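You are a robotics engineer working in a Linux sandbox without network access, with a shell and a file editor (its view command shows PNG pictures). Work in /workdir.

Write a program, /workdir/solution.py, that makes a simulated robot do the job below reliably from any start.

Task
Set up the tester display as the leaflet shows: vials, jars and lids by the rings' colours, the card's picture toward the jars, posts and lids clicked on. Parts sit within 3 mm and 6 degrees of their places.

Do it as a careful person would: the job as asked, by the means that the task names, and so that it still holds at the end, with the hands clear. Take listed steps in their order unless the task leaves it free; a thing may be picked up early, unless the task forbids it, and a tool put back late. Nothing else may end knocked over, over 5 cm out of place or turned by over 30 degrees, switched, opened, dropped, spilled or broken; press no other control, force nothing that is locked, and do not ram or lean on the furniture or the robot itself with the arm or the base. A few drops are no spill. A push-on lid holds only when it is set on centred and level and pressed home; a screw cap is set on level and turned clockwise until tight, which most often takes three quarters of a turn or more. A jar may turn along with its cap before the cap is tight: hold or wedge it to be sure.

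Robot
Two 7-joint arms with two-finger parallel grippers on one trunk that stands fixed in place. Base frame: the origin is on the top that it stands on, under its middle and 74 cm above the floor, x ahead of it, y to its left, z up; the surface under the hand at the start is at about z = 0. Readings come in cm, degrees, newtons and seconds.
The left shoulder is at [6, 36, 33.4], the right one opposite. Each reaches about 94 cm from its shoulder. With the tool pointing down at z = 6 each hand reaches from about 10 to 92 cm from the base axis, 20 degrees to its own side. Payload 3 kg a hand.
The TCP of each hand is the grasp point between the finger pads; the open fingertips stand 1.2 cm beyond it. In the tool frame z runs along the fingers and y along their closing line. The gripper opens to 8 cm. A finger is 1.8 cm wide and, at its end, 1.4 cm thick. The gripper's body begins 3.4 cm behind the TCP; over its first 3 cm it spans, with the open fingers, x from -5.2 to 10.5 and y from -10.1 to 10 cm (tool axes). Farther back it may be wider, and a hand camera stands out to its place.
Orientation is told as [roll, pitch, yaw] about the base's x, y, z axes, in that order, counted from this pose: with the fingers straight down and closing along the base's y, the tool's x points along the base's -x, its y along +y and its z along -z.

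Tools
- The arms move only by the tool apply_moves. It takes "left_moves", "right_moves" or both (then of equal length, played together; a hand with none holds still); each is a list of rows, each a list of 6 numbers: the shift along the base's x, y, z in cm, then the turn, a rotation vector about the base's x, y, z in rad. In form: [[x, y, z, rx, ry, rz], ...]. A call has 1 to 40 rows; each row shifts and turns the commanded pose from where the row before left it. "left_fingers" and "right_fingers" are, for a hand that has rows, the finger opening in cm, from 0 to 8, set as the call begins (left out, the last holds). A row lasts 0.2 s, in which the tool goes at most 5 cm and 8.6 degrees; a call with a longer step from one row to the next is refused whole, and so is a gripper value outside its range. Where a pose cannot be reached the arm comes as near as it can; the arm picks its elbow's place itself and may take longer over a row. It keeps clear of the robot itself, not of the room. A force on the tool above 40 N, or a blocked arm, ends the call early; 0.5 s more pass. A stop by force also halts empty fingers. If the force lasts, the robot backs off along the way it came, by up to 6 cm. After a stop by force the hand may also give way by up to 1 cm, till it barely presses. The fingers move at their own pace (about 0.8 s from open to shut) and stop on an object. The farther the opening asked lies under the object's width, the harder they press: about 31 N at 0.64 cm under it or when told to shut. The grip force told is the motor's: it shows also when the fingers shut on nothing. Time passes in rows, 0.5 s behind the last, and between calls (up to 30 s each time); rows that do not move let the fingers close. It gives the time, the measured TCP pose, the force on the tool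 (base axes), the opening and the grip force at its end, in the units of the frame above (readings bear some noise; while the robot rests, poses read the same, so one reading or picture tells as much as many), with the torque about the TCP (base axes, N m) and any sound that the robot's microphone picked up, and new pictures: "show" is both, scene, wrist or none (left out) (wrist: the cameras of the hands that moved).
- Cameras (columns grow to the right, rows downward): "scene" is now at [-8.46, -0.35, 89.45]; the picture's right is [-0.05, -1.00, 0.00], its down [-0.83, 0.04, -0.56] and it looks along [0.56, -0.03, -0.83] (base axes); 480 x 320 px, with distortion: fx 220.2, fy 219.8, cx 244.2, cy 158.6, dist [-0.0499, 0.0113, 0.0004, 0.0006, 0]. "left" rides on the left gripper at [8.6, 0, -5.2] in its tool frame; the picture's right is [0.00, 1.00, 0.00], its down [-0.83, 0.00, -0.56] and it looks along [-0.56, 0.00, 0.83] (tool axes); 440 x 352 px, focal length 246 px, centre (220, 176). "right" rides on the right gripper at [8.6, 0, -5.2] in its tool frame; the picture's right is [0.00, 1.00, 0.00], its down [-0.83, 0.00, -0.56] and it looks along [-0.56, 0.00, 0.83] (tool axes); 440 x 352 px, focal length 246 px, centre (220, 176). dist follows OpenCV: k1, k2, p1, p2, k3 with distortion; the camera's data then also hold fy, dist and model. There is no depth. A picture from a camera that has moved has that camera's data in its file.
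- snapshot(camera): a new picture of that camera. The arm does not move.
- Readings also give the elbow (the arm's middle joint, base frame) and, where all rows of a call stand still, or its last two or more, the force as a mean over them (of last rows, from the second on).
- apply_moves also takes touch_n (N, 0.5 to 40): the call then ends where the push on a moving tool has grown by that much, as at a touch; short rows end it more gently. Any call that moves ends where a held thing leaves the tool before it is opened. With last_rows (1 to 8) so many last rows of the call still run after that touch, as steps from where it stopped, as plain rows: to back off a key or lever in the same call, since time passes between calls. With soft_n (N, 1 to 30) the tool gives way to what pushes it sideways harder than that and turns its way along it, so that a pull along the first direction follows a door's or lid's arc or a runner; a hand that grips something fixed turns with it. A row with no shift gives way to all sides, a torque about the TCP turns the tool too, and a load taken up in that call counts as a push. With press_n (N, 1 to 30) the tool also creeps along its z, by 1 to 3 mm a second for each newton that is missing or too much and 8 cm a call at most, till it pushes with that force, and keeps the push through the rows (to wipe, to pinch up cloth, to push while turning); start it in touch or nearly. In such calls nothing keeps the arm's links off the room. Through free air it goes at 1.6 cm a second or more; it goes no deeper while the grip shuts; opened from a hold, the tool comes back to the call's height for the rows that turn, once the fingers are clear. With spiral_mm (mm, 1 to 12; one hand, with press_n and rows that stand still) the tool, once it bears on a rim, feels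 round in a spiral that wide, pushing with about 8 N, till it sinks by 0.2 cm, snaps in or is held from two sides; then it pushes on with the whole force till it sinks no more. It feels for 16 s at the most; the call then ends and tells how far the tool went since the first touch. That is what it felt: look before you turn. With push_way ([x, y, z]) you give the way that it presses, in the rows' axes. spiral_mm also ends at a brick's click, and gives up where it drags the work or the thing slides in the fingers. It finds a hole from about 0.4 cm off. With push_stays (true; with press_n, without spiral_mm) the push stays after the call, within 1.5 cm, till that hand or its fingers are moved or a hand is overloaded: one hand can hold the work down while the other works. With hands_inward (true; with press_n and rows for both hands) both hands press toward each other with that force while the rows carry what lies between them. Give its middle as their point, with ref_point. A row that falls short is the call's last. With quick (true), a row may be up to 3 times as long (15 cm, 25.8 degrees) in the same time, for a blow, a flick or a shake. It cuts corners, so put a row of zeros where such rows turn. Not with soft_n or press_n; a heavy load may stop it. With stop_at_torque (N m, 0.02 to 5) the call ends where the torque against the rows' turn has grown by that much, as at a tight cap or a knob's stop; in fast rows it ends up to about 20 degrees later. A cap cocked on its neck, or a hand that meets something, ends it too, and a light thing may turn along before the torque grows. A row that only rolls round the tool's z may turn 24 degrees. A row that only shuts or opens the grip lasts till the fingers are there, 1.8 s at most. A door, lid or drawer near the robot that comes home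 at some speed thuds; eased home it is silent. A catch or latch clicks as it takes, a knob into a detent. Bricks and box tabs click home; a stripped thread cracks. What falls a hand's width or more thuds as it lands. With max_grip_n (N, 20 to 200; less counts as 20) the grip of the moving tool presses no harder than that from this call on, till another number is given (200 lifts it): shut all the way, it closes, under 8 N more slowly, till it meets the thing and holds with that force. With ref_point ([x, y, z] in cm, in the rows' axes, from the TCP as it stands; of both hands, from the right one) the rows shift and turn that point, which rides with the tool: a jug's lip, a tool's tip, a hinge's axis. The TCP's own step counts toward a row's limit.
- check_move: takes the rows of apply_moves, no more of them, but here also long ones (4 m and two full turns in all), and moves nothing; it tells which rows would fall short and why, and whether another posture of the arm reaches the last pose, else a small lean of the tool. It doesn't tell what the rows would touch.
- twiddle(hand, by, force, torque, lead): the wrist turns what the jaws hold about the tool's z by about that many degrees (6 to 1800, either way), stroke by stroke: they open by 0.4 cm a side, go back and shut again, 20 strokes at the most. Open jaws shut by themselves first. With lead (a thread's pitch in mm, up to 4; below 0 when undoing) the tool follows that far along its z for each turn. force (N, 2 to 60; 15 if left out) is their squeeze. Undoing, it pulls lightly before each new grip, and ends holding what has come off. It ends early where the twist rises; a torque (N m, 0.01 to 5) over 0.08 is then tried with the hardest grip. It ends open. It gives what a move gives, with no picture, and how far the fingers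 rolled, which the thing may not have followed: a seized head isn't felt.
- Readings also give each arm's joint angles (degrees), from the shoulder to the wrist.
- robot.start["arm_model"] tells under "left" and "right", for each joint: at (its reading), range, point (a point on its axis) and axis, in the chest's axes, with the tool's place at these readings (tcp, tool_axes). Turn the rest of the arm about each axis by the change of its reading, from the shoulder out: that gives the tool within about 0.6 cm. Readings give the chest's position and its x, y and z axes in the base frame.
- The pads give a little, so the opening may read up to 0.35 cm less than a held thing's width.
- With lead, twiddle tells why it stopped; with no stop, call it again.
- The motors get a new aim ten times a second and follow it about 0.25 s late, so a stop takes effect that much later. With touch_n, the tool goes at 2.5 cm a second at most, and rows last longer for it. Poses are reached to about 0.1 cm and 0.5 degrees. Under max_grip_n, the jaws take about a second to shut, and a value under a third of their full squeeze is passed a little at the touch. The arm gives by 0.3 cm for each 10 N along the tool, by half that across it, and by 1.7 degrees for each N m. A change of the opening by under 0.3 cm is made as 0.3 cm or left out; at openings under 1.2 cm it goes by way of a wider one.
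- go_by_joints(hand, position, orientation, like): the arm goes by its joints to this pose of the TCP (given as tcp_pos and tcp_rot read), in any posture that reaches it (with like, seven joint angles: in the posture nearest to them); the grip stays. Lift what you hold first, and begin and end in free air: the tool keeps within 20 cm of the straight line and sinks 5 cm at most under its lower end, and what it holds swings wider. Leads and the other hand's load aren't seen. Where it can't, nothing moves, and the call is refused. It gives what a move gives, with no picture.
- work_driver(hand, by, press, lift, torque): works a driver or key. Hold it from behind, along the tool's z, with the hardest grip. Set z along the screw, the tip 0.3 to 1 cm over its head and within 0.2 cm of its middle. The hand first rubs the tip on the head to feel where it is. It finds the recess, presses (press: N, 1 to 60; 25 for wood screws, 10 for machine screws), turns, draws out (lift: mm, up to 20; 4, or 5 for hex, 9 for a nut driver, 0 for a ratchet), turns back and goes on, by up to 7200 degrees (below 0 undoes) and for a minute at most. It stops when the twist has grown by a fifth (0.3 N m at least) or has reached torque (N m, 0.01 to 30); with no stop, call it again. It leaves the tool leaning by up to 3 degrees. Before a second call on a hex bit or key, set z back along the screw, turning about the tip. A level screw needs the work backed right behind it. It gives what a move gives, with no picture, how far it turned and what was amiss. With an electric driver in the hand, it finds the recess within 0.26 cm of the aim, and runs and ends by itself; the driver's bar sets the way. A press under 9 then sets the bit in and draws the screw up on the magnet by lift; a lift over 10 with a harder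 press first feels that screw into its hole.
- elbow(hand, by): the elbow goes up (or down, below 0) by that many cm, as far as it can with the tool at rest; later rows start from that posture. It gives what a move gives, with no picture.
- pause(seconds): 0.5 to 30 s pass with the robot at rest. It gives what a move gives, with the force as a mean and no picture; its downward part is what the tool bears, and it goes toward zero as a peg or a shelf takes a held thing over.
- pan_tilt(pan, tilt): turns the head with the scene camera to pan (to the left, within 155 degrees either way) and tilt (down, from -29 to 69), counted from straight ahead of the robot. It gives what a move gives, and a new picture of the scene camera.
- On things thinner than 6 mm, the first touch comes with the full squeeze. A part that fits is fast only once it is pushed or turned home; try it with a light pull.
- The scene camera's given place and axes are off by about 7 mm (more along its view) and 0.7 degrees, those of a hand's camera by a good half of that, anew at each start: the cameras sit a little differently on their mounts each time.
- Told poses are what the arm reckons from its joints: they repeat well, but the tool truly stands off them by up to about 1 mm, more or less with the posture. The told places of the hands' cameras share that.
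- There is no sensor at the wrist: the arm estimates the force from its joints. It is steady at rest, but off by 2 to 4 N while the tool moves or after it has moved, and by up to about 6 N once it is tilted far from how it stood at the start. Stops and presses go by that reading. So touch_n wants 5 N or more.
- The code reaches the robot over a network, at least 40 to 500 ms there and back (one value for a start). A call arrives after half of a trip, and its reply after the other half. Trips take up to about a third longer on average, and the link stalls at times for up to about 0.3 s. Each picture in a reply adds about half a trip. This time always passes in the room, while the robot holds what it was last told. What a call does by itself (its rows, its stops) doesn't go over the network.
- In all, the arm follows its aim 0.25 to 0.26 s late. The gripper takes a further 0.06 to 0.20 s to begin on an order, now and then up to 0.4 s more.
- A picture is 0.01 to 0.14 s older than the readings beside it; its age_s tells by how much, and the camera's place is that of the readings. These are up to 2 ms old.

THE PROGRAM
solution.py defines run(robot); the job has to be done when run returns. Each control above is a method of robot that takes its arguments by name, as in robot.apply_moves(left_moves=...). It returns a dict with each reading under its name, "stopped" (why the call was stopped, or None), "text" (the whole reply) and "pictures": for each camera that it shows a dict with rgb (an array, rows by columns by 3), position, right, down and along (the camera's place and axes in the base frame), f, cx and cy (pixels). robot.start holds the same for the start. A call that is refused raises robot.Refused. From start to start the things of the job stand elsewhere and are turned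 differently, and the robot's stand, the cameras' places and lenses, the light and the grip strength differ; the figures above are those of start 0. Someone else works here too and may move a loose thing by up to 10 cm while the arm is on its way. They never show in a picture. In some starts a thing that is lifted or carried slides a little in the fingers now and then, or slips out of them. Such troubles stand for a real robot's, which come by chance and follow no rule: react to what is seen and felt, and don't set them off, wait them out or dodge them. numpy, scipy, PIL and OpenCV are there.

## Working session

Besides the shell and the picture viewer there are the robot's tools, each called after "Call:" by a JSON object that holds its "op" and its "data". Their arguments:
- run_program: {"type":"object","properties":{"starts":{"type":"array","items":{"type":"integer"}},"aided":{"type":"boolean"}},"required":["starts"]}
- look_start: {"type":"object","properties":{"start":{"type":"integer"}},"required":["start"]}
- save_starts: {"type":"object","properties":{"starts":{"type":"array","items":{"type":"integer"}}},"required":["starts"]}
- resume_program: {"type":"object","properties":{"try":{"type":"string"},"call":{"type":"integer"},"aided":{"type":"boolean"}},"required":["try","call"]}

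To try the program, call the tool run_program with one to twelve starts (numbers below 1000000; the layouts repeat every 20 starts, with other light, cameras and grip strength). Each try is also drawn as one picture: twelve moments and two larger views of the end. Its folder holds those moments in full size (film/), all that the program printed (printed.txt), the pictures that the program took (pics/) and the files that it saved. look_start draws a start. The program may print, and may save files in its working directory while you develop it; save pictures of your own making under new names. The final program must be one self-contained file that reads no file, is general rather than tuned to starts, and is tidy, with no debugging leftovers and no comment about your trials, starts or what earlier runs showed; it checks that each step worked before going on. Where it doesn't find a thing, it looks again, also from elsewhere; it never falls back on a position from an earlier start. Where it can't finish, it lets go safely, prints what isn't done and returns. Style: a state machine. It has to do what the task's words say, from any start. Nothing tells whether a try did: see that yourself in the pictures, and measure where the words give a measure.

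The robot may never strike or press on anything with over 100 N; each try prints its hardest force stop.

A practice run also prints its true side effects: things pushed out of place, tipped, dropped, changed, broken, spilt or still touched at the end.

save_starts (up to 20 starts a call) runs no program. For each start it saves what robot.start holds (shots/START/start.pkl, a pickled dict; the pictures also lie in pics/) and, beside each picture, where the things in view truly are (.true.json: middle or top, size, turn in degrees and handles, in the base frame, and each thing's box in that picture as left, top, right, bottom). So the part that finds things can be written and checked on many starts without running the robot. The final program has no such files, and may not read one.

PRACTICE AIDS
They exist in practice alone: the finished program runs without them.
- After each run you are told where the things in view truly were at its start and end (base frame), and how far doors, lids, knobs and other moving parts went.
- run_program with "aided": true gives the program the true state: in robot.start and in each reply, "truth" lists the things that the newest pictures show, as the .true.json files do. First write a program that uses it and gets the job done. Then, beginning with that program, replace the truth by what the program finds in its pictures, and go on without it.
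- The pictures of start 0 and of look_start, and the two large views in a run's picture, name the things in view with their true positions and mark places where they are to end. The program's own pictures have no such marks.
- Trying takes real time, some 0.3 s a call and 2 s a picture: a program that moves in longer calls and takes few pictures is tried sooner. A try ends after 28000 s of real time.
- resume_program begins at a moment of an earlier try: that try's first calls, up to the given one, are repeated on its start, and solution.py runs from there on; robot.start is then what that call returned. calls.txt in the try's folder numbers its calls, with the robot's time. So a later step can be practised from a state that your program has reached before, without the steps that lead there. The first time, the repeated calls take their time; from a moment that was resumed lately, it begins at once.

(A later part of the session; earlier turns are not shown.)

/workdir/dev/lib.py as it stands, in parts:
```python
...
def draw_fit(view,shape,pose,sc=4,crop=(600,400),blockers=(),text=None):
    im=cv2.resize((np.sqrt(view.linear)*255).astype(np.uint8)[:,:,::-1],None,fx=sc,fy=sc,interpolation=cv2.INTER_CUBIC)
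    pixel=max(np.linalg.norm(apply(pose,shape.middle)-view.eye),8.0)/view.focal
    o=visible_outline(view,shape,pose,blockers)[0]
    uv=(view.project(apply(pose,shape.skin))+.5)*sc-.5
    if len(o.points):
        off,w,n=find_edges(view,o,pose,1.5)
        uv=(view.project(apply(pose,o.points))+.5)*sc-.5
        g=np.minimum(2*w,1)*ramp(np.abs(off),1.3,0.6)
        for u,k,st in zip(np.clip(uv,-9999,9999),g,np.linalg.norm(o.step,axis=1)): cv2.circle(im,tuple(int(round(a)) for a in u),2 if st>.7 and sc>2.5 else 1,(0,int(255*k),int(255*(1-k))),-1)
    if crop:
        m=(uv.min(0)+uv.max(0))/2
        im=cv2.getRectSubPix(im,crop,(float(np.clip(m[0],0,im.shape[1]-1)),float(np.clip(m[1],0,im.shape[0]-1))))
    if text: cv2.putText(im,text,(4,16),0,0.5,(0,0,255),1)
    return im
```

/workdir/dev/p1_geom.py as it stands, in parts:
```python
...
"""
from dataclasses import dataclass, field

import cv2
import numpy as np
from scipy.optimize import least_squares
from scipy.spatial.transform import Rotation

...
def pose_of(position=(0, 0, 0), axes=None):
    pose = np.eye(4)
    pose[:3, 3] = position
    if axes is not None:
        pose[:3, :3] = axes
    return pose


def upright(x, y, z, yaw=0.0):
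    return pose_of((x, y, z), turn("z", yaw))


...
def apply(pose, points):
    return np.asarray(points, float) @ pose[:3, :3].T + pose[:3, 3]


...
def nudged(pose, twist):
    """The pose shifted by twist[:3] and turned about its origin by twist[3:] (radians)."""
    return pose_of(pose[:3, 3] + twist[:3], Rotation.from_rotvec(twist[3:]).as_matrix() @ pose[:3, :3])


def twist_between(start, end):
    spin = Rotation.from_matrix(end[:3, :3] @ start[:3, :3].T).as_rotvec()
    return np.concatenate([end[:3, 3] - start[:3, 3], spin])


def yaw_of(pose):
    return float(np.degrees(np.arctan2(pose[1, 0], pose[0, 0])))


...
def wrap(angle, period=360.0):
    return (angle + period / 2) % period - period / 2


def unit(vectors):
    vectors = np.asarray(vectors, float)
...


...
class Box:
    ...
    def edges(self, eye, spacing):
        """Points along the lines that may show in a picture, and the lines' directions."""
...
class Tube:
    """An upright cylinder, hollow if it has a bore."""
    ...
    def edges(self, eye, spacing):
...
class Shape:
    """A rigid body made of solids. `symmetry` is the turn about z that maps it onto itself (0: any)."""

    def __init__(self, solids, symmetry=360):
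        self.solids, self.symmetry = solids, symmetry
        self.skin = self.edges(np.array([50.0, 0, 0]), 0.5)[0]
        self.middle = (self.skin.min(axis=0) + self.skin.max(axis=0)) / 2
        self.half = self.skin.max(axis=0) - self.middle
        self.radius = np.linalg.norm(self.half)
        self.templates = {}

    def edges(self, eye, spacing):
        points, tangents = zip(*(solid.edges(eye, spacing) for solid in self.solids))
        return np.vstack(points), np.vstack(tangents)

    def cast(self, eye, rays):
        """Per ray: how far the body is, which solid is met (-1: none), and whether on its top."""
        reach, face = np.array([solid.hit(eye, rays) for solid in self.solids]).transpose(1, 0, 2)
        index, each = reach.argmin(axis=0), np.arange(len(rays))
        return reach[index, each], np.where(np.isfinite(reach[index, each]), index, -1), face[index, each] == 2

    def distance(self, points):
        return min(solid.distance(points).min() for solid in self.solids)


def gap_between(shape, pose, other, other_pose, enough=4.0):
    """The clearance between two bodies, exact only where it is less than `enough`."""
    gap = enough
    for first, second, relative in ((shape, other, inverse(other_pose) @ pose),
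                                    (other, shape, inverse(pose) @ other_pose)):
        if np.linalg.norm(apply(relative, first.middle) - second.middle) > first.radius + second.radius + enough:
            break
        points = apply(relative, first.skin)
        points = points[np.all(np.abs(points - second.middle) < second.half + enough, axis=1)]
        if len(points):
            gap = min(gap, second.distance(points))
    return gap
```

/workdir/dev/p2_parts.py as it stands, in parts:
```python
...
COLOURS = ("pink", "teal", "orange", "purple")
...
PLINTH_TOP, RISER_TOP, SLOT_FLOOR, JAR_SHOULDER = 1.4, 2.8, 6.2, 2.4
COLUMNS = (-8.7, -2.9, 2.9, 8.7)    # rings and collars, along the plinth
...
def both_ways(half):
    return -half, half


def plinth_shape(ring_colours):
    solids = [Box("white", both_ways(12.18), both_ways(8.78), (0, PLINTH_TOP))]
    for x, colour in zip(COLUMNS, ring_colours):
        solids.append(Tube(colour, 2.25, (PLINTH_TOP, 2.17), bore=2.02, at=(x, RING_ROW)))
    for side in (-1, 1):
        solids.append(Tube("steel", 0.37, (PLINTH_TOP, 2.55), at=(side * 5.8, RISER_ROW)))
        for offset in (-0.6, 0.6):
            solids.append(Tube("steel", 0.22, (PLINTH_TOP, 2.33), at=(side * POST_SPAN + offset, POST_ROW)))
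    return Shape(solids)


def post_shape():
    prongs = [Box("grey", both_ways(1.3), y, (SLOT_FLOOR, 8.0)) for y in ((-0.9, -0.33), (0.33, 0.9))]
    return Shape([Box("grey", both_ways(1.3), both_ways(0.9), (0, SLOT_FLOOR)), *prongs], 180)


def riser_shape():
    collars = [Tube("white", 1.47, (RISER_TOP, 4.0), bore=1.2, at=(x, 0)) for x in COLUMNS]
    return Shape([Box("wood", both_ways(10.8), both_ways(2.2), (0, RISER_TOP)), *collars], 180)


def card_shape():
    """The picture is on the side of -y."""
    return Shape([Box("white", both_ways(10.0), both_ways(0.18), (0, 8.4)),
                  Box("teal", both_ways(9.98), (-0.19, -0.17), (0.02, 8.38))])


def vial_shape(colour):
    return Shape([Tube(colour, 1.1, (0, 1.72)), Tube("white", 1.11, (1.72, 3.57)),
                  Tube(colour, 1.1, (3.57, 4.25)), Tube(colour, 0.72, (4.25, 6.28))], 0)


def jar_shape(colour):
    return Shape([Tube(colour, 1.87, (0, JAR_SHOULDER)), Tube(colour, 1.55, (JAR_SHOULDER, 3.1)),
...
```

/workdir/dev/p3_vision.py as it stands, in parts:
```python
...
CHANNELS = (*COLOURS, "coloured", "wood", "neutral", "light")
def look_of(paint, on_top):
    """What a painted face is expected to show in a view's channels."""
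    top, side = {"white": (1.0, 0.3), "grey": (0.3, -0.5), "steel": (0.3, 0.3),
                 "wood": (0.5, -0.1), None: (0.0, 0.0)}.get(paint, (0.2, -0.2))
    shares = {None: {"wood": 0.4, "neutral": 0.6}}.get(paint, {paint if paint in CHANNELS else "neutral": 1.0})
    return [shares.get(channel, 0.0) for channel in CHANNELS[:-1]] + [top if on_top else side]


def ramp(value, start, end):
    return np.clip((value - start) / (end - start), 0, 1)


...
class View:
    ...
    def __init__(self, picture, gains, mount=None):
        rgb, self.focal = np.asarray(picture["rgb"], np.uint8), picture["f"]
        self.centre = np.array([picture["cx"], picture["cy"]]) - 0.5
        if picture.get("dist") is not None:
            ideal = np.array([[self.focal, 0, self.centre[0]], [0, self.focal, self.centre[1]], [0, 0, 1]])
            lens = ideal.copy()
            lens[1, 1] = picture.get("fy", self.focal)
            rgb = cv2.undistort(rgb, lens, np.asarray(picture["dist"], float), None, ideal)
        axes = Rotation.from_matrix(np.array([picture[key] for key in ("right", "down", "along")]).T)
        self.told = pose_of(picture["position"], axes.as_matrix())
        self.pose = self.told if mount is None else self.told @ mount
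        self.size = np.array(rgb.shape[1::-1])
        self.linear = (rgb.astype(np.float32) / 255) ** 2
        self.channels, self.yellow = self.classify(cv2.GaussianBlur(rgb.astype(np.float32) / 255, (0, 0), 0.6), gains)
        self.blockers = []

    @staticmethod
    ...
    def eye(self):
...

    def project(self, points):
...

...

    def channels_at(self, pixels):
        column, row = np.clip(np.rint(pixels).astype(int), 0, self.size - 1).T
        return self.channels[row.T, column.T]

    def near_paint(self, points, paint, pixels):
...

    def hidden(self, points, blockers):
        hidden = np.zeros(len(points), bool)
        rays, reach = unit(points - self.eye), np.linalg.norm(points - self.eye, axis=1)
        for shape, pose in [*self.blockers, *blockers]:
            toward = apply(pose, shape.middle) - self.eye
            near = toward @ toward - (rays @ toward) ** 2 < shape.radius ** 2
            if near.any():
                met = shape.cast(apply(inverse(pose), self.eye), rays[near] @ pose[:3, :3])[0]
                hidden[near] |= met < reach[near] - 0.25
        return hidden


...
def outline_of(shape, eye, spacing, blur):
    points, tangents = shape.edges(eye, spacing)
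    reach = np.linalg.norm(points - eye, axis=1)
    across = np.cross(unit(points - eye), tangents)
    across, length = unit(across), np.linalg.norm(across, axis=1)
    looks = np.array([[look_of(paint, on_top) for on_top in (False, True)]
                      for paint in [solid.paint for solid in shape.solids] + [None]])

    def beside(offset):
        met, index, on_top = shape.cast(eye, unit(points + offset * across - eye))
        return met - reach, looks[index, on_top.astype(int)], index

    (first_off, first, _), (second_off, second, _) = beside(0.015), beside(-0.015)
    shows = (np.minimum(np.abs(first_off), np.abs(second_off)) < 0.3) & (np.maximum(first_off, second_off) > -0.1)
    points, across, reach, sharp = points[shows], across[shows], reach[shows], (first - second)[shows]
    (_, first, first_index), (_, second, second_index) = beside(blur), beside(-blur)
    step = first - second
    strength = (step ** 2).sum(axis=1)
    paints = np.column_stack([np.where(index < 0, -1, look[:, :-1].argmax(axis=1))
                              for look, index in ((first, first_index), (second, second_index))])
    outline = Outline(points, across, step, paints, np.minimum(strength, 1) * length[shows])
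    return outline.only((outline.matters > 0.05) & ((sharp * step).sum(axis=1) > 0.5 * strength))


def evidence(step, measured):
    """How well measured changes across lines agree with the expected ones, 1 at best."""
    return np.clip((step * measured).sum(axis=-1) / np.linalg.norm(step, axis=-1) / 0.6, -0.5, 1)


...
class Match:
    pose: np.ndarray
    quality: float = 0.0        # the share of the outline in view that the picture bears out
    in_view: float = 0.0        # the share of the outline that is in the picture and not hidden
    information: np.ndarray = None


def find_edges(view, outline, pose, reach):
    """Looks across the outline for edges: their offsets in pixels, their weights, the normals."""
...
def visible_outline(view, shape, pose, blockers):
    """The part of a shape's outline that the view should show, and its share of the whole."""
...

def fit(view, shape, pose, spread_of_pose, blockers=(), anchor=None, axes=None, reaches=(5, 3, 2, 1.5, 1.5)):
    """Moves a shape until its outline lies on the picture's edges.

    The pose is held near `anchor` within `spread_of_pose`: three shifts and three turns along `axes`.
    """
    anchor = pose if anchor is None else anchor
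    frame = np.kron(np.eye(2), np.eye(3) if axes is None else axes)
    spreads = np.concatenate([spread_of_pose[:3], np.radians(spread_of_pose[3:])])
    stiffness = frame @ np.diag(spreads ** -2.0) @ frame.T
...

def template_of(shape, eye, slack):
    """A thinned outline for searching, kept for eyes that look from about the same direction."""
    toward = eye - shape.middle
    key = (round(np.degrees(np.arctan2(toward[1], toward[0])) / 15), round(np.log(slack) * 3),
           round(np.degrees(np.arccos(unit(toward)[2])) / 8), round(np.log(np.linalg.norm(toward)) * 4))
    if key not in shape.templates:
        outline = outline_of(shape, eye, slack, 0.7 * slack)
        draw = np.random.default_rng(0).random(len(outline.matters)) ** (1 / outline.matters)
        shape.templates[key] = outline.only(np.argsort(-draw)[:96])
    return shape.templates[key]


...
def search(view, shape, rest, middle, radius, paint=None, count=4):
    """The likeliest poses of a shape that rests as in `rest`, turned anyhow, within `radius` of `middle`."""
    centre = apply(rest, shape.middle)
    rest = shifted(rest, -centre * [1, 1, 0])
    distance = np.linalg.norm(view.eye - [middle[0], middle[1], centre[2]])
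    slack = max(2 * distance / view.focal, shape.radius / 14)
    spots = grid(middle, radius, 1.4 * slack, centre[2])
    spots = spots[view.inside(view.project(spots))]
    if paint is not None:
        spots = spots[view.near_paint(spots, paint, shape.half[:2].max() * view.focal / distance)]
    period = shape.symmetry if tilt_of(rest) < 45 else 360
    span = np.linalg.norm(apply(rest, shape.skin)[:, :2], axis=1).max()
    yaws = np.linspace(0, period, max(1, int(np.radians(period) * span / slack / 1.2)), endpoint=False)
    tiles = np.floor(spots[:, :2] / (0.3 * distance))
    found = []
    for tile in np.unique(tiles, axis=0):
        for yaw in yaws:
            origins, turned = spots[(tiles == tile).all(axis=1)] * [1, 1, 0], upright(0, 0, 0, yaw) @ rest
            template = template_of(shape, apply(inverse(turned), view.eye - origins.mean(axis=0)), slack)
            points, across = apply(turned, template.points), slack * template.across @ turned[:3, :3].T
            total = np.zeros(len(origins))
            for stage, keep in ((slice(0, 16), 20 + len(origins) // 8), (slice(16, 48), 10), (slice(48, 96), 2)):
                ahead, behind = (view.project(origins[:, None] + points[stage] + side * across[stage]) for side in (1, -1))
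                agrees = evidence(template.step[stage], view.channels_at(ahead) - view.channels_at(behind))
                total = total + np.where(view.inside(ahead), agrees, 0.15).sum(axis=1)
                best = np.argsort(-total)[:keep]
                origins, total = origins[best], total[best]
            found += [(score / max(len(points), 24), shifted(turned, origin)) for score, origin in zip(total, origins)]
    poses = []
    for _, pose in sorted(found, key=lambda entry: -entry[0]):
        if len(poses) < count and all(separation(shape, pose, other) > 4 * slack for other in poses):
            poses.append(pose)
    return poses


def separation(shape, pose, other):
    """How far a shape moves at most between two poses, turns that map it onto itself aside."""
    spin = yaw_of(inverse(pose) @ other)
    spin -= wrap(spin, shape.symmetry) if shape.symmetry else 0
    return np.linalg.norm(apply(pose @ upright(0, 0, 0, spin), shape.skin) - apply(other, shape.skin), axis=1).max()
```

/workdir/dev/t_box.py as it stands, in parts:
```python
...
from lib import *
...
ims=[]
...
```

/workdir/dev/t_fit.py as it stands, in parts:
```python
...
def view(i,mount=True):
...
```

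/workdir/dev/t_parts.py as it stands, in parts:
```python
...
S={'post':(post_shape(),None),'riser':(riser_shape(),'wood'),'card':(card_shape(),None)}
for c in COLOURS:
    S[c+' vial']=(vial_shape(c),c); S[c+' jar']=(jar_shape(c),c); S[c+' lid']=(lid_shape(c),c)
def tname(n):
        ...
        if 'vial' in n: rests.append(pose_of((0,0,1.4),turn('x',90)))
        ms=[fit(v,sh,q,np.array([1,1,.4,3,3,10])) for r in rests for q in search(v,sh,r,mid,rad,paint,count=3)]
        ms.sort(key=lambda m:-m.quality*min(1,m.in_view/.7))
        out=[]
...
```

View /workdir/tmp/a.png

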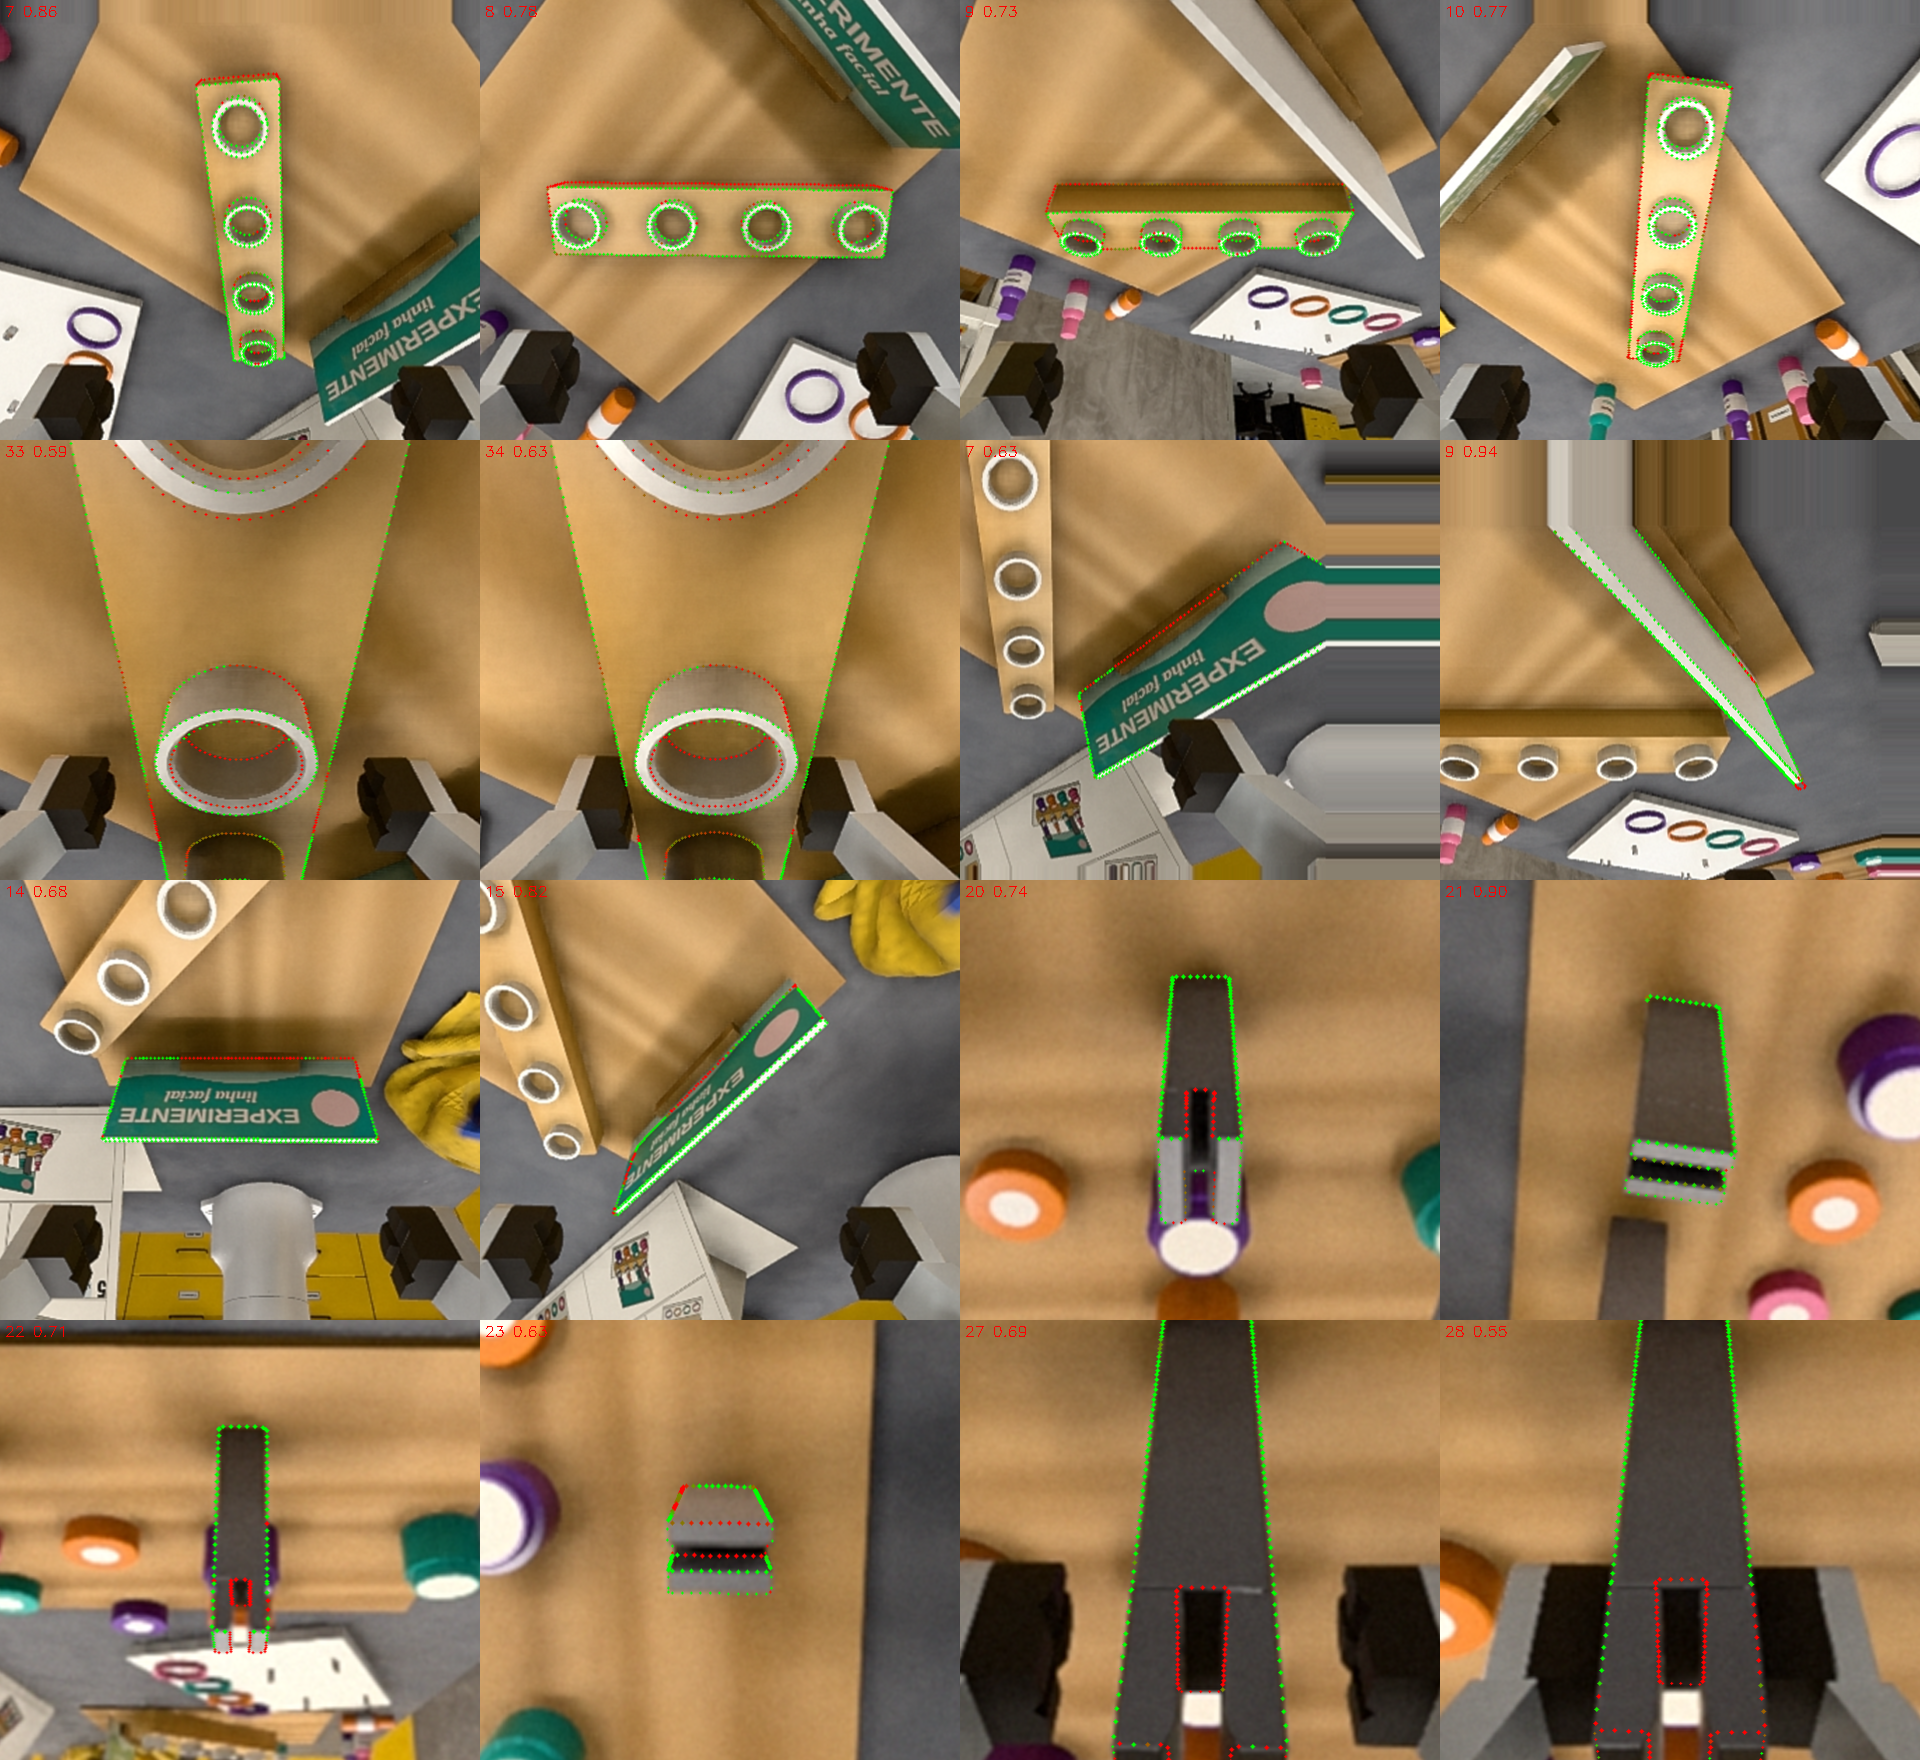

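```bash
cd /workdir; python3 - <<'E'
s=open('dev/p1_geom.py').read()
s=s.replace('''    """A rigid body made of solids. `symmetry` is the turn about z that maps it onto itself (0: any)."""

    def __init__(self, solids, symmetry=360):
        self.solids, self.symmetry = solids, symmetry
''','''    """A rigid body made of solids.

    `symmetry` is the turn about z that maps it onto itself (0: any). `cue` is a plainer shape to
    search for in its stead, and `ground` the paint that surrounds it, if that is known.
    """

    def __init__(self, solids, symmetry=360, cue=None, ground=None):
        self.solids, self.symmetry, self.cue, self.ground = solids, symmetry, cue or self, ground
''')
open('dev/p1_geom.py','w').write(s)
s=open('dev/p2_parts.py').read()
s=s.replace('''    return Shape(solids)


def post_shape''','''    return Shape(solids, cue=Shape(solids[:1], 180))


def post_shape''')
a=s.index('def post_shape'); b=s.index('def vial_shape')
s=s[:a]+'''def post_shape():
    return Shape([Box("grey", both_ways(1.3), both_ways(0.9), (0, 8.0)),
                  Box("black", both_ways(1.305), both_ways(0.29), (SLOT_FLOOR, 8.005))], 180)


def riser_shape():
    collars = [Tube("white", 1.47, (RISER_TOP, 4.0), bore=1.24, at=(x, 0)) for x in COLUMNS]
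    cue = Shape([Tube("steel", 1.47, (RISER_TOP, 4.0), at=(x, 0)) for x in COLUMNS], 180, ground="wood")
    return Shape([Box("wood", both_ways(10.8), both_ways(2.2), (0, RISER_TOP)), *collars], 180, cue)


def card_shape():
    """Both faces alike; its pose is turned so that the picture is on the side of -y."""
    return Shape([Box("white", both_ways(10.0), both_ways(0.195), (0, 8.4)),
                  Box("print", both_ways(9.99), both_ways(0.2), (0.01, 8.39))], 180)


def holder_shape():
    return Shape([Box("wood", both_ways(5.0), both_ways(1.0), (0, 1.5))], 180)


'''+s[b:]
open('dev/p2_parts.py','w').write(s)
s=open('dev/p3_vision.py').read()
a=s.index('    top, side = {"white"'); b=s.index('def ramp')
s=s[:a]+'''    top, side = {"white": (1.0, 0.3), "grey": (0.3, -0.5), "black": (-1.3, -1.3), "steel": (0.2, 0.2),
                 "wood": (0.3, -0.5), "print": (0.0, 0.0), None: (0.0, 0.0)}.get(paint, (0.2, -0.2))
    blends = {None: {"wood": 0.4, "neutral": 0.6}, "print": {"teal": 0.45, "neutral": 0.55}}
    shares = blends.get(paint, {paint if paint in CHANNELS else "neutral": 1.0})
    return [shares.get(channel, 0.0) for channel in CHANNELS[:-1]] + [top if on_top else side]


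'''+s[b:]
s=s.replace("for paint in [solid.paint for solid in shape.solids] + [None]])","for paint in [solid.paint for solid in shape.solids] + [shape.ground]])")
s=s.replace('''    def channels_at(self, pixels):
        column, row = np.clip(np.rint(pixels).astype(int), 0, self.size - 1).T
        return self.channels[row.T, column.T]
''','''    def channels_at(self, pixels, blur=0):
        if blur not in self.blurred:
            self.blurred[blur] = cv2.blur(self.channels, (2 * blur + 1, 2 * blur + 1))
        pixels = np.clip(pixels + 0.5, 0, self.size - 1).astype(np.int32)
        return self.blurred[blur].reshape(-1, len(CHANNELS)).take(pixels[..., 1] * self.size[0] + pixels[..., 0], axis=0)
''')
s=s.replace("        self.blockers = []\n","        self.blurred, self.blockers = {}, []\n")
s=s.replace('''    centre = apply(rest, shape.middle)
    rest''','''    shape = shape.cue
    centre = apply(rest, shape.middle)
    rest''')
s=s.replace('''            total = np.zeros(len(origins))
''','''            total, blur = np.zeros(len(origins)), int(0.8 * slack * view.focal / np.linalg.norm(view.eye - origins[0]))
''').replace("view.channels_at(ahead) - view.channels_at(behind))","view.channels_at(ahead, blur) - view.channels_at(behind, blur))")
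s=s.replace("return np.clip((step * measured).sum(axis=-1) / np.linalg.norm(step, axis=-1) / 0.6, -0.5, 1)","return np.clip(np.einsum(\"...c,...c\", unit(step).astype(np.float32), measured) / 0.6, -0.5, 1)")
open('dev/p3_vision.py','w').write(s)
s=open('dev/t_parts.py').read()
s=s.replace("for c in COLOURS:\n","for c in COLOURS if 'ALL' in os.environ else ():\n")
s=s.replace("fit(v,sh,q,np.array([1,1,.4,3,3,10]))","fit(v,sh,q,np.array([1,1,.4,3,3,10]),reaches=(8,5,3,2,1.5,1.5))")
open('dev/t_parts.py','w').write(s)
E
python3 dev/t_parts.py 0 4 6 7 8 9 10 14 15 20 21 22 23 24 25 26
```

```text
{'right': array([1.01, 1.02, 1.  ]), 'left': array([1.  , 1.03, 1.04])}
view 0 plinth [56.23 -3.69  0.  ] 33.40327209663547
  post         0.9s -- riser       d 2.9 q0.00 v0.00 t  0 | -- riser       d 7.4 q0.00 v0.00 t  0 | -- riser       d 7.5 q0.00 v0.00 t  0
  riser        1.3s OK riser       d 0.2 q0.76 v0.44 t  1 | -- riser       d 6.2 q0.41 v0.44 t  2 | -- pink vial   d 6.5 q0.14 v0.92 t  1
  card         1.1s -- pink vial   d 4.8 q0.34 v0.69 t  9 | -- purple vial d 3.1 q0.36 v0.61 t  3 | -- riser       d 6.2 q0.00 v0.00 t  0
view 4 plinth [55.13 -0.47  0.  ] 33.3820899193536
  post         0.8s -- purple jar  d 3.9 q0.41 v0.80 t  2 | -- orange jar  d 1.5 q0.35 v1.00 t  8 | -- purple lid  d 9.4 q0.29 v1.00 t  2
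  riser        1.0s -- orange lid  d 4.7 q0.23 v1.00 t  3 | -- orange jar  d 2.6 q0.14 v1.00 t  4 | -- orange jar  d 2.9 q0.05 v1.00 t  6
  card         0.9s -- orange jar  d 2.7 q0.24 v0.79 t  2 | -- pink jar    d10.6 q0.12 v0.88 t 12 | -- pink jar    d 5.3 q0.11 v0.19 t  1
view 6 plinth [54.07  1.1   0.  ] 40.08410905690443
  post         1.1s OK post        d 1.1 q0.62 v1.00 t  1 | -- teal lid    d 2.8 q0.42 v1.00 t  5 | -- teal jar    d 2.3 q0.29 v0.89 t  3
  riser        1.2s -- orange jar  d 1.0 q0.32 v1.00 t  7 | -- pink jar    d 4.2 q0.14 v0.91 t  2 | -- teal jar    d 4.6 q0.01 v0.66 t  1
  card         1.1s -- orange jar  d11.1 q0.21 v1.00 t  4 | -- purple lid  d10.6 q0.17 v1.00 t  9 | -- pink jar    d12.3 q0.14 v0.98 t  2
view 7 riser [ 45.97 -25.12   0.  ] 34.65266625874476
  post         0.8s -- riser       d 8.7 q0.37 v1.00 t  3 | -- riser       d 9.1 q0.32 v1.00 t  3 | -- riser       d 8.9 q0.27 v1.00 t  3
  riser        1.0s -- riser       d 5.9 q0.74 v0.78 t  1 | -- card        d10.9 q0.12 v0.79 t  7 | -- card        d14.4 q0.02 v0.71 t  3
  card         1.0s -- card        d 3.6 q0.81 v0.86 t  8 | OK card        d 0.6 q0.72 v0.71 t 10 | -- card        d 4.3 q0.69 v0.89 t  9
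view 8 riser [ 49.4  -26.85   0.  ] 31.01885472106617
  post         0.6s -- riser       d 3.1 q0.44 v1.00 t  7 | -- riser       d 3.1 q0.42 v1.00 t  6 | -- riser       d 3.6 q0.30 v1.00 t  1
  riser        0.8s OK riser       d 0.1 q0.71 v1.00 t  1 | -- riser       d 9.2 q0.18 v0.91 t  1 | -- pink vial   d 5.2 q0.08 v0.82 t  8
  card         0.7s OK card        d 0.7 q0.91 v0.51 t  4 | -- card        d 5.4 q0.55 v0.64 t  4 | -- card        d 2.2 q0.43 v0.58 t  7
view 9 riser [ 52.84 -23.21   0.  ] 39.98254554205102
  post         1.0s -- card        d 5.3 q0.30 v0.74 t  2 | -- card        d 5.3 q0.24 v1.00 t  2 | -- card        d 6.3 q0.13 v0.71 t  1
  riser        1.0s -- purple lid  d 4.8 q0.28 v0.56 t  1 | -- pink vial   d20.9 q0.17 v0.75 t  1 | -- pink vial   d16.7 q0.17 v0.92 t  9
  card         1.0s -- card        d 4.0 q0.91 v0.57 t  1 | -- card        d 4.1 q0.89 v0.58 t  6 | -- purple vial d 4.9 q0.63 v0.68 t  4
view 10 riser [ 50.43 -29.99   0.  ] 34.54396766129641
  post         0.8s -- riser       d 9.4 q0.32 v1.00 t  4 | -- riser       d 8.9 q0.26 v1.00 t  1 | -- teal vial   d15.2 q0.00 v0.00 t  1
  riser        1.0s OK riser       d 0.0 q0.68 v1.00 t  0 | -- riser       d 5.5 q0.31 v0.82 t  3 | -- purple vial d 5.4 q0.13 v1.00 t  3
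  card         0.9s -- purple vial d 3.9 q0.25 v0.94 t  2 | -- teal vial   d 9.9 q0.24 v0.81 t  6 | -- orange vial d 7.2 q0.48 v0.34 t  4
view 14 card [ 29.14 -32.39   0.  ] 43.60360926018486
  post         1.1s -- riser       d 3.2 q0.26 v0.97 t  3 | -- riser       d 3.2 q0.25 v0.97 t  5 | -- riser       d 4.5 q0.20 v0.80 t  0
  riser        1.1s -- card        d49.7 q0.19 v0.53 t  1 | -- card        d44.2 q0.20 v0.30 t  1 | -- card        d41.4 q0.07 v0.67 t  1
  card         1.0s OK card        d 0.7 q0.88 v1.00 t  9 | -- card        d 4.2 q0.76 v1.00 t  6 | -- card        d32.3 q0.18 v0.64 t  8
view 15 card [ 33.85 -29.28   0.  ] 38.451041741350856
  post         0.9s -- card        d14.9 q0.44 v0.65 t  4 | -- card        d15.0 q0.37 v0.52 t  1 | -- card        d14.1 q0.22 v1.00 t  6
  riser        1.1s OK riser       d 0.1 q0.80 v0.94 t  0 | -- riser       d 5.9 q0.77 v0.71 t  1 | -- card        d41.5 q0.00 v0.00 t  0
  card         1.0s OK card        d 0.3 q0.93 v1.00 t  5 | -- card        d 2.0 q0.83 v1.00 t  5 | -- card        d 3.0 q0.78 v1.00 t  6
view 20 post [51.87 32.87  0.  ] 27.60777269500261
  post         0.7s OK post        d 0.3 q0.75 v1.00 t  1 | OK post        d 0.3 q0.71 v1.00 t  1 | -- post        d 3.8 q0.43 v1.00 t  6
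  riser        1.0s -- purple jar  d 2.4 q0.14 v0.99 t  7 | -- orange lid  d 2.7 q0.13 v0.96 t  5 | -- purple jar  d 3.9 q0.10 v1.00 t  3
  card         0.9s -- orange jar  d 3.7 q0.18 v1.00 t  8 | -- purple jar  d 4.7 q0.16 v0.83 t  5 | -- purple jar  d 4.2 q0.13 v0.88 t  4
view 21 post [49.33 34.93  0.  ] 30.19091266866088
  post         0.7s OK post        d 0.3 q0.76 v1.00 t  2 | OK post        d 0.2 q0.66 v1.00 t  1 | OK post        d 0.4 q0.66 v1.00 t  1
  riser        0.9s -- orange lid  d 3.0 q0.21 v1.00 t  5 | -- purple jar  d 2.1 q0.10 v1.00 t  2 | -- purple jar  d 3.0 q0.04 v1.00 t  9
  card         0.8s -- post        d17.6 q0.01 v0.18 t  1 | -- post        d13.9 q0.00 v0.47 t  0 | -- post        d15.2 q0.00 v0.18 t  0
view 22 post [51.84 26.25  0.  ] 40.61620874405991
  post         1.1s OK post        d 0.3 q0.87 v1.00 t  1 | OK post        d 0.2 q0.57 v1.00 t  1 | OK post        d 0.7 q0.43 v1.00 t  1
  riser        1.2s -- pink jar    d 9.7 q0.30 v1.00 t  4 | -- post        d 3.9 q0.16 v1.00 t  3 | -- pink jar    d20.0 q0.15 v1.00 t  2
  card         1.1s -- purple jar  d 3.7 q0.28 v1.00 t  1 | -- post        d 1.8 q0.19 v1.00 t  6 | -- post        d 3.7 q0.11 v1.00 t  3
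view 23 post [52.08 35.5   0.  ] 29.411751855550627
  post         0.4s OK post        d 0.5 q0.75 v0.88 t  1 | OK post        d 0.2 q0.55 v1.00 t  1 | OK post        d 1.0 q0.52 v0.52 t  7
  riser        0.6s -- orange lid  d 3.7 q0.15 v0.69 t  3 | -- purple jar  d 2.3 q0.13 v0.85 t  5 | -- orange lid  d 3.6 q0.04 v0.91 t  8
  card         0.6s -- post        d 6.5 q0.15 v0.93 t  8 | -- orange lid  d 3.6 q0.06 v0.64 t  2 | -- pink jar    d 4.3 q0.08 v0.38 t  1
view 24 jar [48.55 23.99  0.  ] 25.62420329738131
  post         0.6s OK post        d 1.1 q0.73 v0.71 t  4 | OK post        d 1.0 q0.71 v0.72 t  4 | OK post        d 0.6 q0.72 v0.38 t  2
  riser        0.9s -- purple jar  d 3.1 q0.09 v1.00 t  6 | -- purple jar  d 2.7 q0.08 v0.99 t  8 | -- pink lid    d 3.5 q0.05 v0.72 t  4
  card         0.8s -- purple jar  d 4.0 q0.11 v0.87 t  1 | -- orange jar  d10.0 q0.10 v0.48 t  1 | -- plinth      d11.6 q0.05 v0.45 t  0
view 25 jar [48.77 26.05  0.  ] 34.11681502151993
  post         0.8s OK post        d 0.3 q0.74 v1.00 t  0 | -- teal jar    d12.7 q0.29 v0.66 t  3 | -- orange jar  d 2.2 q0.19 v1.00 t  4
  riser        1.0s -- teal lid    d 6.1 q0.21 v0.75 t  0 | -- purple jar  d 2.1 q0.16 v1.00 t  5 | -- teal lid    d 4.4 q0.15 v1.00 t  2
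  card         0.9s -- post        d 6.6 q0.44 v0.90 t  1 | -- post        d 7.7 q0.41 v0.94 t  3 | -- post        d 6.2 q0.40 v0.88 t  2
view 26 jar [48.03 23.74  0.  ] 25.648232667226964
  post         0.5s OK post        d 0.5 q0.82 v0.74 t  1 | OK post        d 0.2 q0.68 v0.71 t  1 | OK post        d 0.5 q0.44 v0.59 t  3
  riser        0.7s -- orange lid  d 3.8 q0.25 v0.86 t  5 | -- pink lid    d 2.6 q0.07 v0.66 t  9 | -- orange lid  d 3.1 q0.04 v1.00 t  4
  card         0.6s -- purple lid  d10.0 q0.04 v0.47 t  2 | -- purple lid  d10.8 q0.05 v0.26 t  1 | -- pink jar    d 6.7 q0.00 v0.28 t  0
```

```bash
cd /workdir; python3 - <<'E'
s=open('dev/p1_geom.py').read()
s=s.replace('''    return pose_of(pose[:3, 3] + twist[:3], Rotation.from_rotvec(twist[3:]).as_matrix() @ pose[:3, :3])''','''    return pose_of(pose[:3, 3] + twist[:3], cv2.Rodrigues(np.array(twist[3:], float))[0] @ pose[:3, :3])''')
s=s.replace("from dataclasses import dataclass, field\n","from dataclasses import dataclass\n")
s=s.replace("from scipy.optimize import least_squares\n","from scipy.optimize import least_squares, linear_sum_assignment\n")
s=s.replace('''def yaw_of(pose):''','''def covariance_of(spreads, axes=np.eye(3)):
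    """The covariance of a twist from its spreads: three shifts and three turns (degrees) along `axes`."""
    frame = np.kron(np.eye(2), axes)
    return frame @ np.diag(np.square([*spreads[:3], *np.radians(spreads[3:])])) @ frame.T


def yaw_of(pose):''')
s=s.replace('''def gap_between(''','''    def nearest_alike(self, pose, other):
        """Of the poses that look just like `pose`, the one that is nearest to `other`."""
        axes = pose[:3, :3].T @ other[:3, :3]
        spin = np.degrees(np.arctan2(axes[1, 0] - axes[0, 1], axes[0, 0] + axes[1, 1]))
        return pose @ upright(0, 0, 0, spin - wrap(spin, self.symmetry) if self.symmetry else spin)

    def separation(self, pose, other):
        """How far any point of the body moves at most between two poses."""
        moves = apply(self.nearest_alike(pose, other), self.skin) - apply(other, self.skin)
        return np.linalg.norm(moves, axis=1).max()


def gap_between(''').replace('''for solid in self.solids)


    def nearest_alike''','''for solid in self.solids)

    def nearest_alike''')
open('dev/p1_geom.py','w').write(s)

s=open('dev/p2_parts.py').read()
s=s.replace('''                  Box("print", both_ways(9.99), both_ways(0.2), (0.01, 8.39))], 180)''','''                  Box("print", both_ways(9.99), both_ways(0.2), (2.4, 8.39)),
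                  Box("pale", both_ways(9.99), both_ways(0.2), (-0.005, 2.4))], 180)''')
open('dev/p2_parts.py','w').write(s)

s=open('dev/p3_vision.py').read()
s=s[:s.index('\n\ndef separation')]
s=s.replace("separation(shape, pose, other)","shape.separation(pose, other)")
s=s.replace('''"wood": (0.3, -0.5), "print": (0.0, 0.0), None: (0.0, 0.0)}.get(paint, (0.2, -0.2))
    blends = {None: {"wood": 0.4, "neutral": 0.6}, "print": {"teal": 0.45, "neutral": 0.55}}''','''"wood": (0.3, -0.5), **dict.fromkeys(COLOURS, (0.2, -0.2))}.get(paint, (0.0, 0.0))
    blends = {None: {"wood": 0.4, "neutral": 0.6}, "print": {"teal": 0.45, "neutral": 0.55},
              "pale": {"teal": 0.22, "wood": 0.2, "neutral": 0.58}}''')
s=s.replace("(outline.matters > 0.05)","(strength > 0.12) & (outline.matters > 0.03)")
s=s.replace("    information: np.ndarray = None\n","""    covariance: np.ndarray = None

    @property
    def score(self):
        return self.quality * min(1.0, 0.25 + self.in_view / 1.2)
""")
a=s.index('def fit(view'); b=s.index('def template_of')
s=s[:a]+'''def fit(view, shape, pose, doubt, blockers=(), reaches=(5, 3, 2, 1.5, 1.5)):
    """Moves a shape, within the covariance `doubt`, until its outline lies on the picture's edges."""
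    anchor, stiffness = pose, np.linalg.inv(doubt)
    blockers = view.may_hide(shape, pose, blockers)
    for reach in reaches:
        outline, in_view = visible_outline(view, shape, pose, blockers)
        if len(outline.points) < 12:
            return Match(pose)
        offsets, weights, normals = find_edges(view, outline, pose, reach)
        points = apply(pose, outline.points)
        pixels = view.project(points)
        shifts = np.column_stack([((view.project(points + 1e-4 * axis) - pixels) * normals).sum(axis=1) / 1e-4
                                  for axis in np.eye(3)])
        jacobian = np.hstack([shifts, np.cross(points - pose[:3, 3], shifts)])
        trust = weights * outline.matters
        trust = trust / 0.3 ** 2 / max(1.0, np.sqrt(trust.sum() / 10))
        twist, pull = np.zeros(6), stiffness @ twist_between(pose, anchor)
        for slack in np.geomspace(reach, max(0.5, reach / 4), 5):
            robust = trust / (1 + ((offsets - jacobian @ twist) / slack) ** 2) ** 2
            covariance = np.linalg.inv(jacobian.T @ (jacobian * robust[:, None]) + stiffness)
            twist = covariance @ (jacobian.T @ (robust * offsets) + pull)
        pose = nudged(pose, twist)
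    on_edge = np.minimum(2 * weights, 1) * ramp(np.abs(offsets - jacobian @ twist), 1.3, 0.6)
    pinning = outline.matters[:, None] * outline.across ** 2
    pinned = ((on_edge @ pinning + 1) / (pinning.sum(axis=0) + 1))[shape.half.argmax()]
    sides = view.channels_at(pixels[:, None] + normals[:, None] * np.array([1.5, -1.5])[:, None])
    shown = np.take_along_axis(sides, outline.paints[..., None], axis=2)[..., 0]
    painted = min(np.mean(shown[outline.paints == paint]) + 2.0 / np.sum(outline.paints == paint)
                  for paint in np.unique(outline.paints[outline.paints >= 0]))
    quality = np.average(on_edge, weights=outline.matters) * ramp(painted, 0.0, 0.4) * ramp(pinned, -0.2, 0.5)
    return Match(pose, quality, in_view, covariance)


'''+s[b:]
s=s.replace('''    def hidden(self, points, blockers):
''','''    def may_hide(self, shape, pose, bodies):
        """Those of the bodies, and of the view's own blockers, that are in line with a shape."""
        def cone(shape, pose):
            toward = apply(pose, shape.middle) - self.eye
            return unit(toward), np.arcsin(min(1.0, (shape.radius + 1) / np.linalg.norm(toward)))

        axis, width = cone(shape, pose)
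        bodies = [(body, *cone(*body)) for body in [*self.blockers, *bodies]]
        return [body for body, toward, wide in bodies if toward @ axis > np.cos(min(np.pi, width + wide))]

    def hidden(self, points, blockers):
''').replace("for shape, pose in [*self.blockers, *blockers]:","for shape, pose in blockers:")
open('dev/p3_vision.py','w').write(s)
for f in ('t_parts','t_box','t_fit','t_scene'):
    s=open(f'dev/{f}.py').read()
    import re
    s=re.sub(r'np\.array\((\[[^\]]*,[^\]]*,[^\]]*,[^\]]*,[^\]]*,[^\]]*\])\)',r'covariance_of(\1)',s)
    s=s.replace("-m.quality*min(1,m.in_view/.7)","-m.score")
    open(f'dev/{f}.py','w').write(s)
s=open('dev/lib.py').read()
s=s.replace("visible_outline(view,shape,pose,blockers)","visible_outline(view,shape,pose,view.may_hide(shape,pose,blockers))")
open('dev/lib.py','w').write(s)
E
python3 dev/t_parts.py 7 8 9 10 14 15 | grep -v post; python3 dev/t_box.py
```

```text
{'right': array([1.01, 1.02, 1.  ]), 'left': array([1.  , 1.03, 1.04])}
view 7 riser [ 45.97 -25.12   0.  ] 34.65266625874476
  riser        1.4s -- riser       d 5.9 q0.74 v0.78 t  1 | -- card        d10.9 q0.08 v0.79 t  7 | -- card        d14.4 q0.01 v0.71 t  3
  card         1.3s OK card        d 0.3 q1.00 v0.61 t  2 | OK card        d 0.3 q1.00 v0.60 t  3 | -- card        d 4.2 q0.46 v0.83 t  3
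view 8 riser [ 49.4  -26.85   0.  ] 31.01885472106617
  riser        0.9s OK riser       d 0.1 q0.71 v1.00 t  1 | -- pink vial   d 5.2 q0.03 v0.82 t  8 | -- purple vial d 4.5 q0.04 v0.65 t  3
  card         0.8s -- card        d 2.8 q0.58 v0.34 t  3 | -- plinth      d10.9 q0.20 v0.39 t  4 | -- card        d14.1 q0.16 v0.47 t  4
view 9 riser [ 52.84 -23.21   0.  ] 39.98254554205102
  riser        1.2s -- purple lid  d 4.8 q0.28 v0.56 t  1 | -- pink vial   d16.7 q0.17 v0.92 t  9 | -- pink vial   d20.9 q0.16 v0.75 t  1
  card         1.1s -- card        d 8.6 q0.33 v1.00 t  3 | -- purple lid  d 7.3 q0.31 v0.13 t  1 | -- teal vial   d 6.4 q0.02 v0.43 t  1
view 10 riser [ 50.43 -29.99   0.  ] 34.54396766129641
  riser        1.0s OK riser       d 0.0 q0.68 v1.00 t  0 | -- riser       d 5.5 q0.25 v0.82 t  3 | -- purple vial d 5.4 q0.07 v1.00 t  3
  card         0.9s -- card        d 4.1 q0.39 v0.87 t  1 | -- riser       d10.2 q0.18 v1.00 t  3 | -- card        d 4.8 q0.07 v0.49 t 12
view 14 card [ 29.14 -32.39   0.  ] 43.60360926018486
  riser        1.1s -- card        d49.7 q0.19 v0.53 t  1 | -- card        d44.2 q0.18 v0.30 t  1 | -- card        d41.4 q0.05 v0.67 t  1
  card         1.1s OK card        d 0.2 q1.00 v1.00 t  0 | -- card        d 4.0 q0.47 v1.00 t  2 | -- card        d33.8 q0.09 v0.25 t  0
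view 15 card [ 33.85 -29.28   0.  ] 38.451041741350856
  riser        1.1s OK riser       d 0.1 q0.80 v0.94 t  0 | -- riser       d 5.9 q0.77 v0.71 t  1 | -- card        d36.4 q0.00 v0.66 t  5
  card         1.0s OK card        d 0.1 q1.00 v1.00 t  1 | -- card        d 3.2 q0.73 v1.00 t  4 | -- card        d 4.0 q0.38 v1.00 t  7
{'right': array([1.01, 1.02, 1.  ]), 'left': array([1.  , 1.03, 1.04])}
7 [ 48.03 -27.78   0.66] 134.2 0.4 0.77 1.0
8 [ 48.   -27.77   0.7 ] 134.2 0.7 0.71 1.0
9 [ 47.94 -27.75   0.6 ] 134.3 0.2 0.83 1.0
10 [ 47.99 -27.71   0.65] 134.2 0.3 0.69 1.0
33 [ 48.1  -27.71   0.73] 134.3 0.3 0.61 0.54
34 [ 48.04 -27.77   0.71] 134.3 0.3 0.63 0.51
7 [ 36.18 -32.66   0.71] 90.2 0.8 1.0 0.61
9 [ 36.17 -32.49   0.53] 90.5 0.3 0.93 0.78
14 [ 36.32 -32.58   0.69] 90.3 0.3 1.0 1.0
15 [ 36.23 -32.61   0.7 ] 90.3 0.6 1.0 1.0
20 [51.96 35.37  0.41] 92.2 0.6 0.77 1.0
21 [51.9  35.52  0.55] 90.2 0.6 0.65 1.0
22 [51.97 35.45  0.57] 90.5 0.4 0.69 1.0
23 [51.93 35.43  0.57] 90.9 0.4 0.5 1.0
27 [51.92 35.36  0.65] 90.2 0.8 0.8 0.7
28 [51.94 35.37  0.57] 90.8 1.1 0.67 0.71
```

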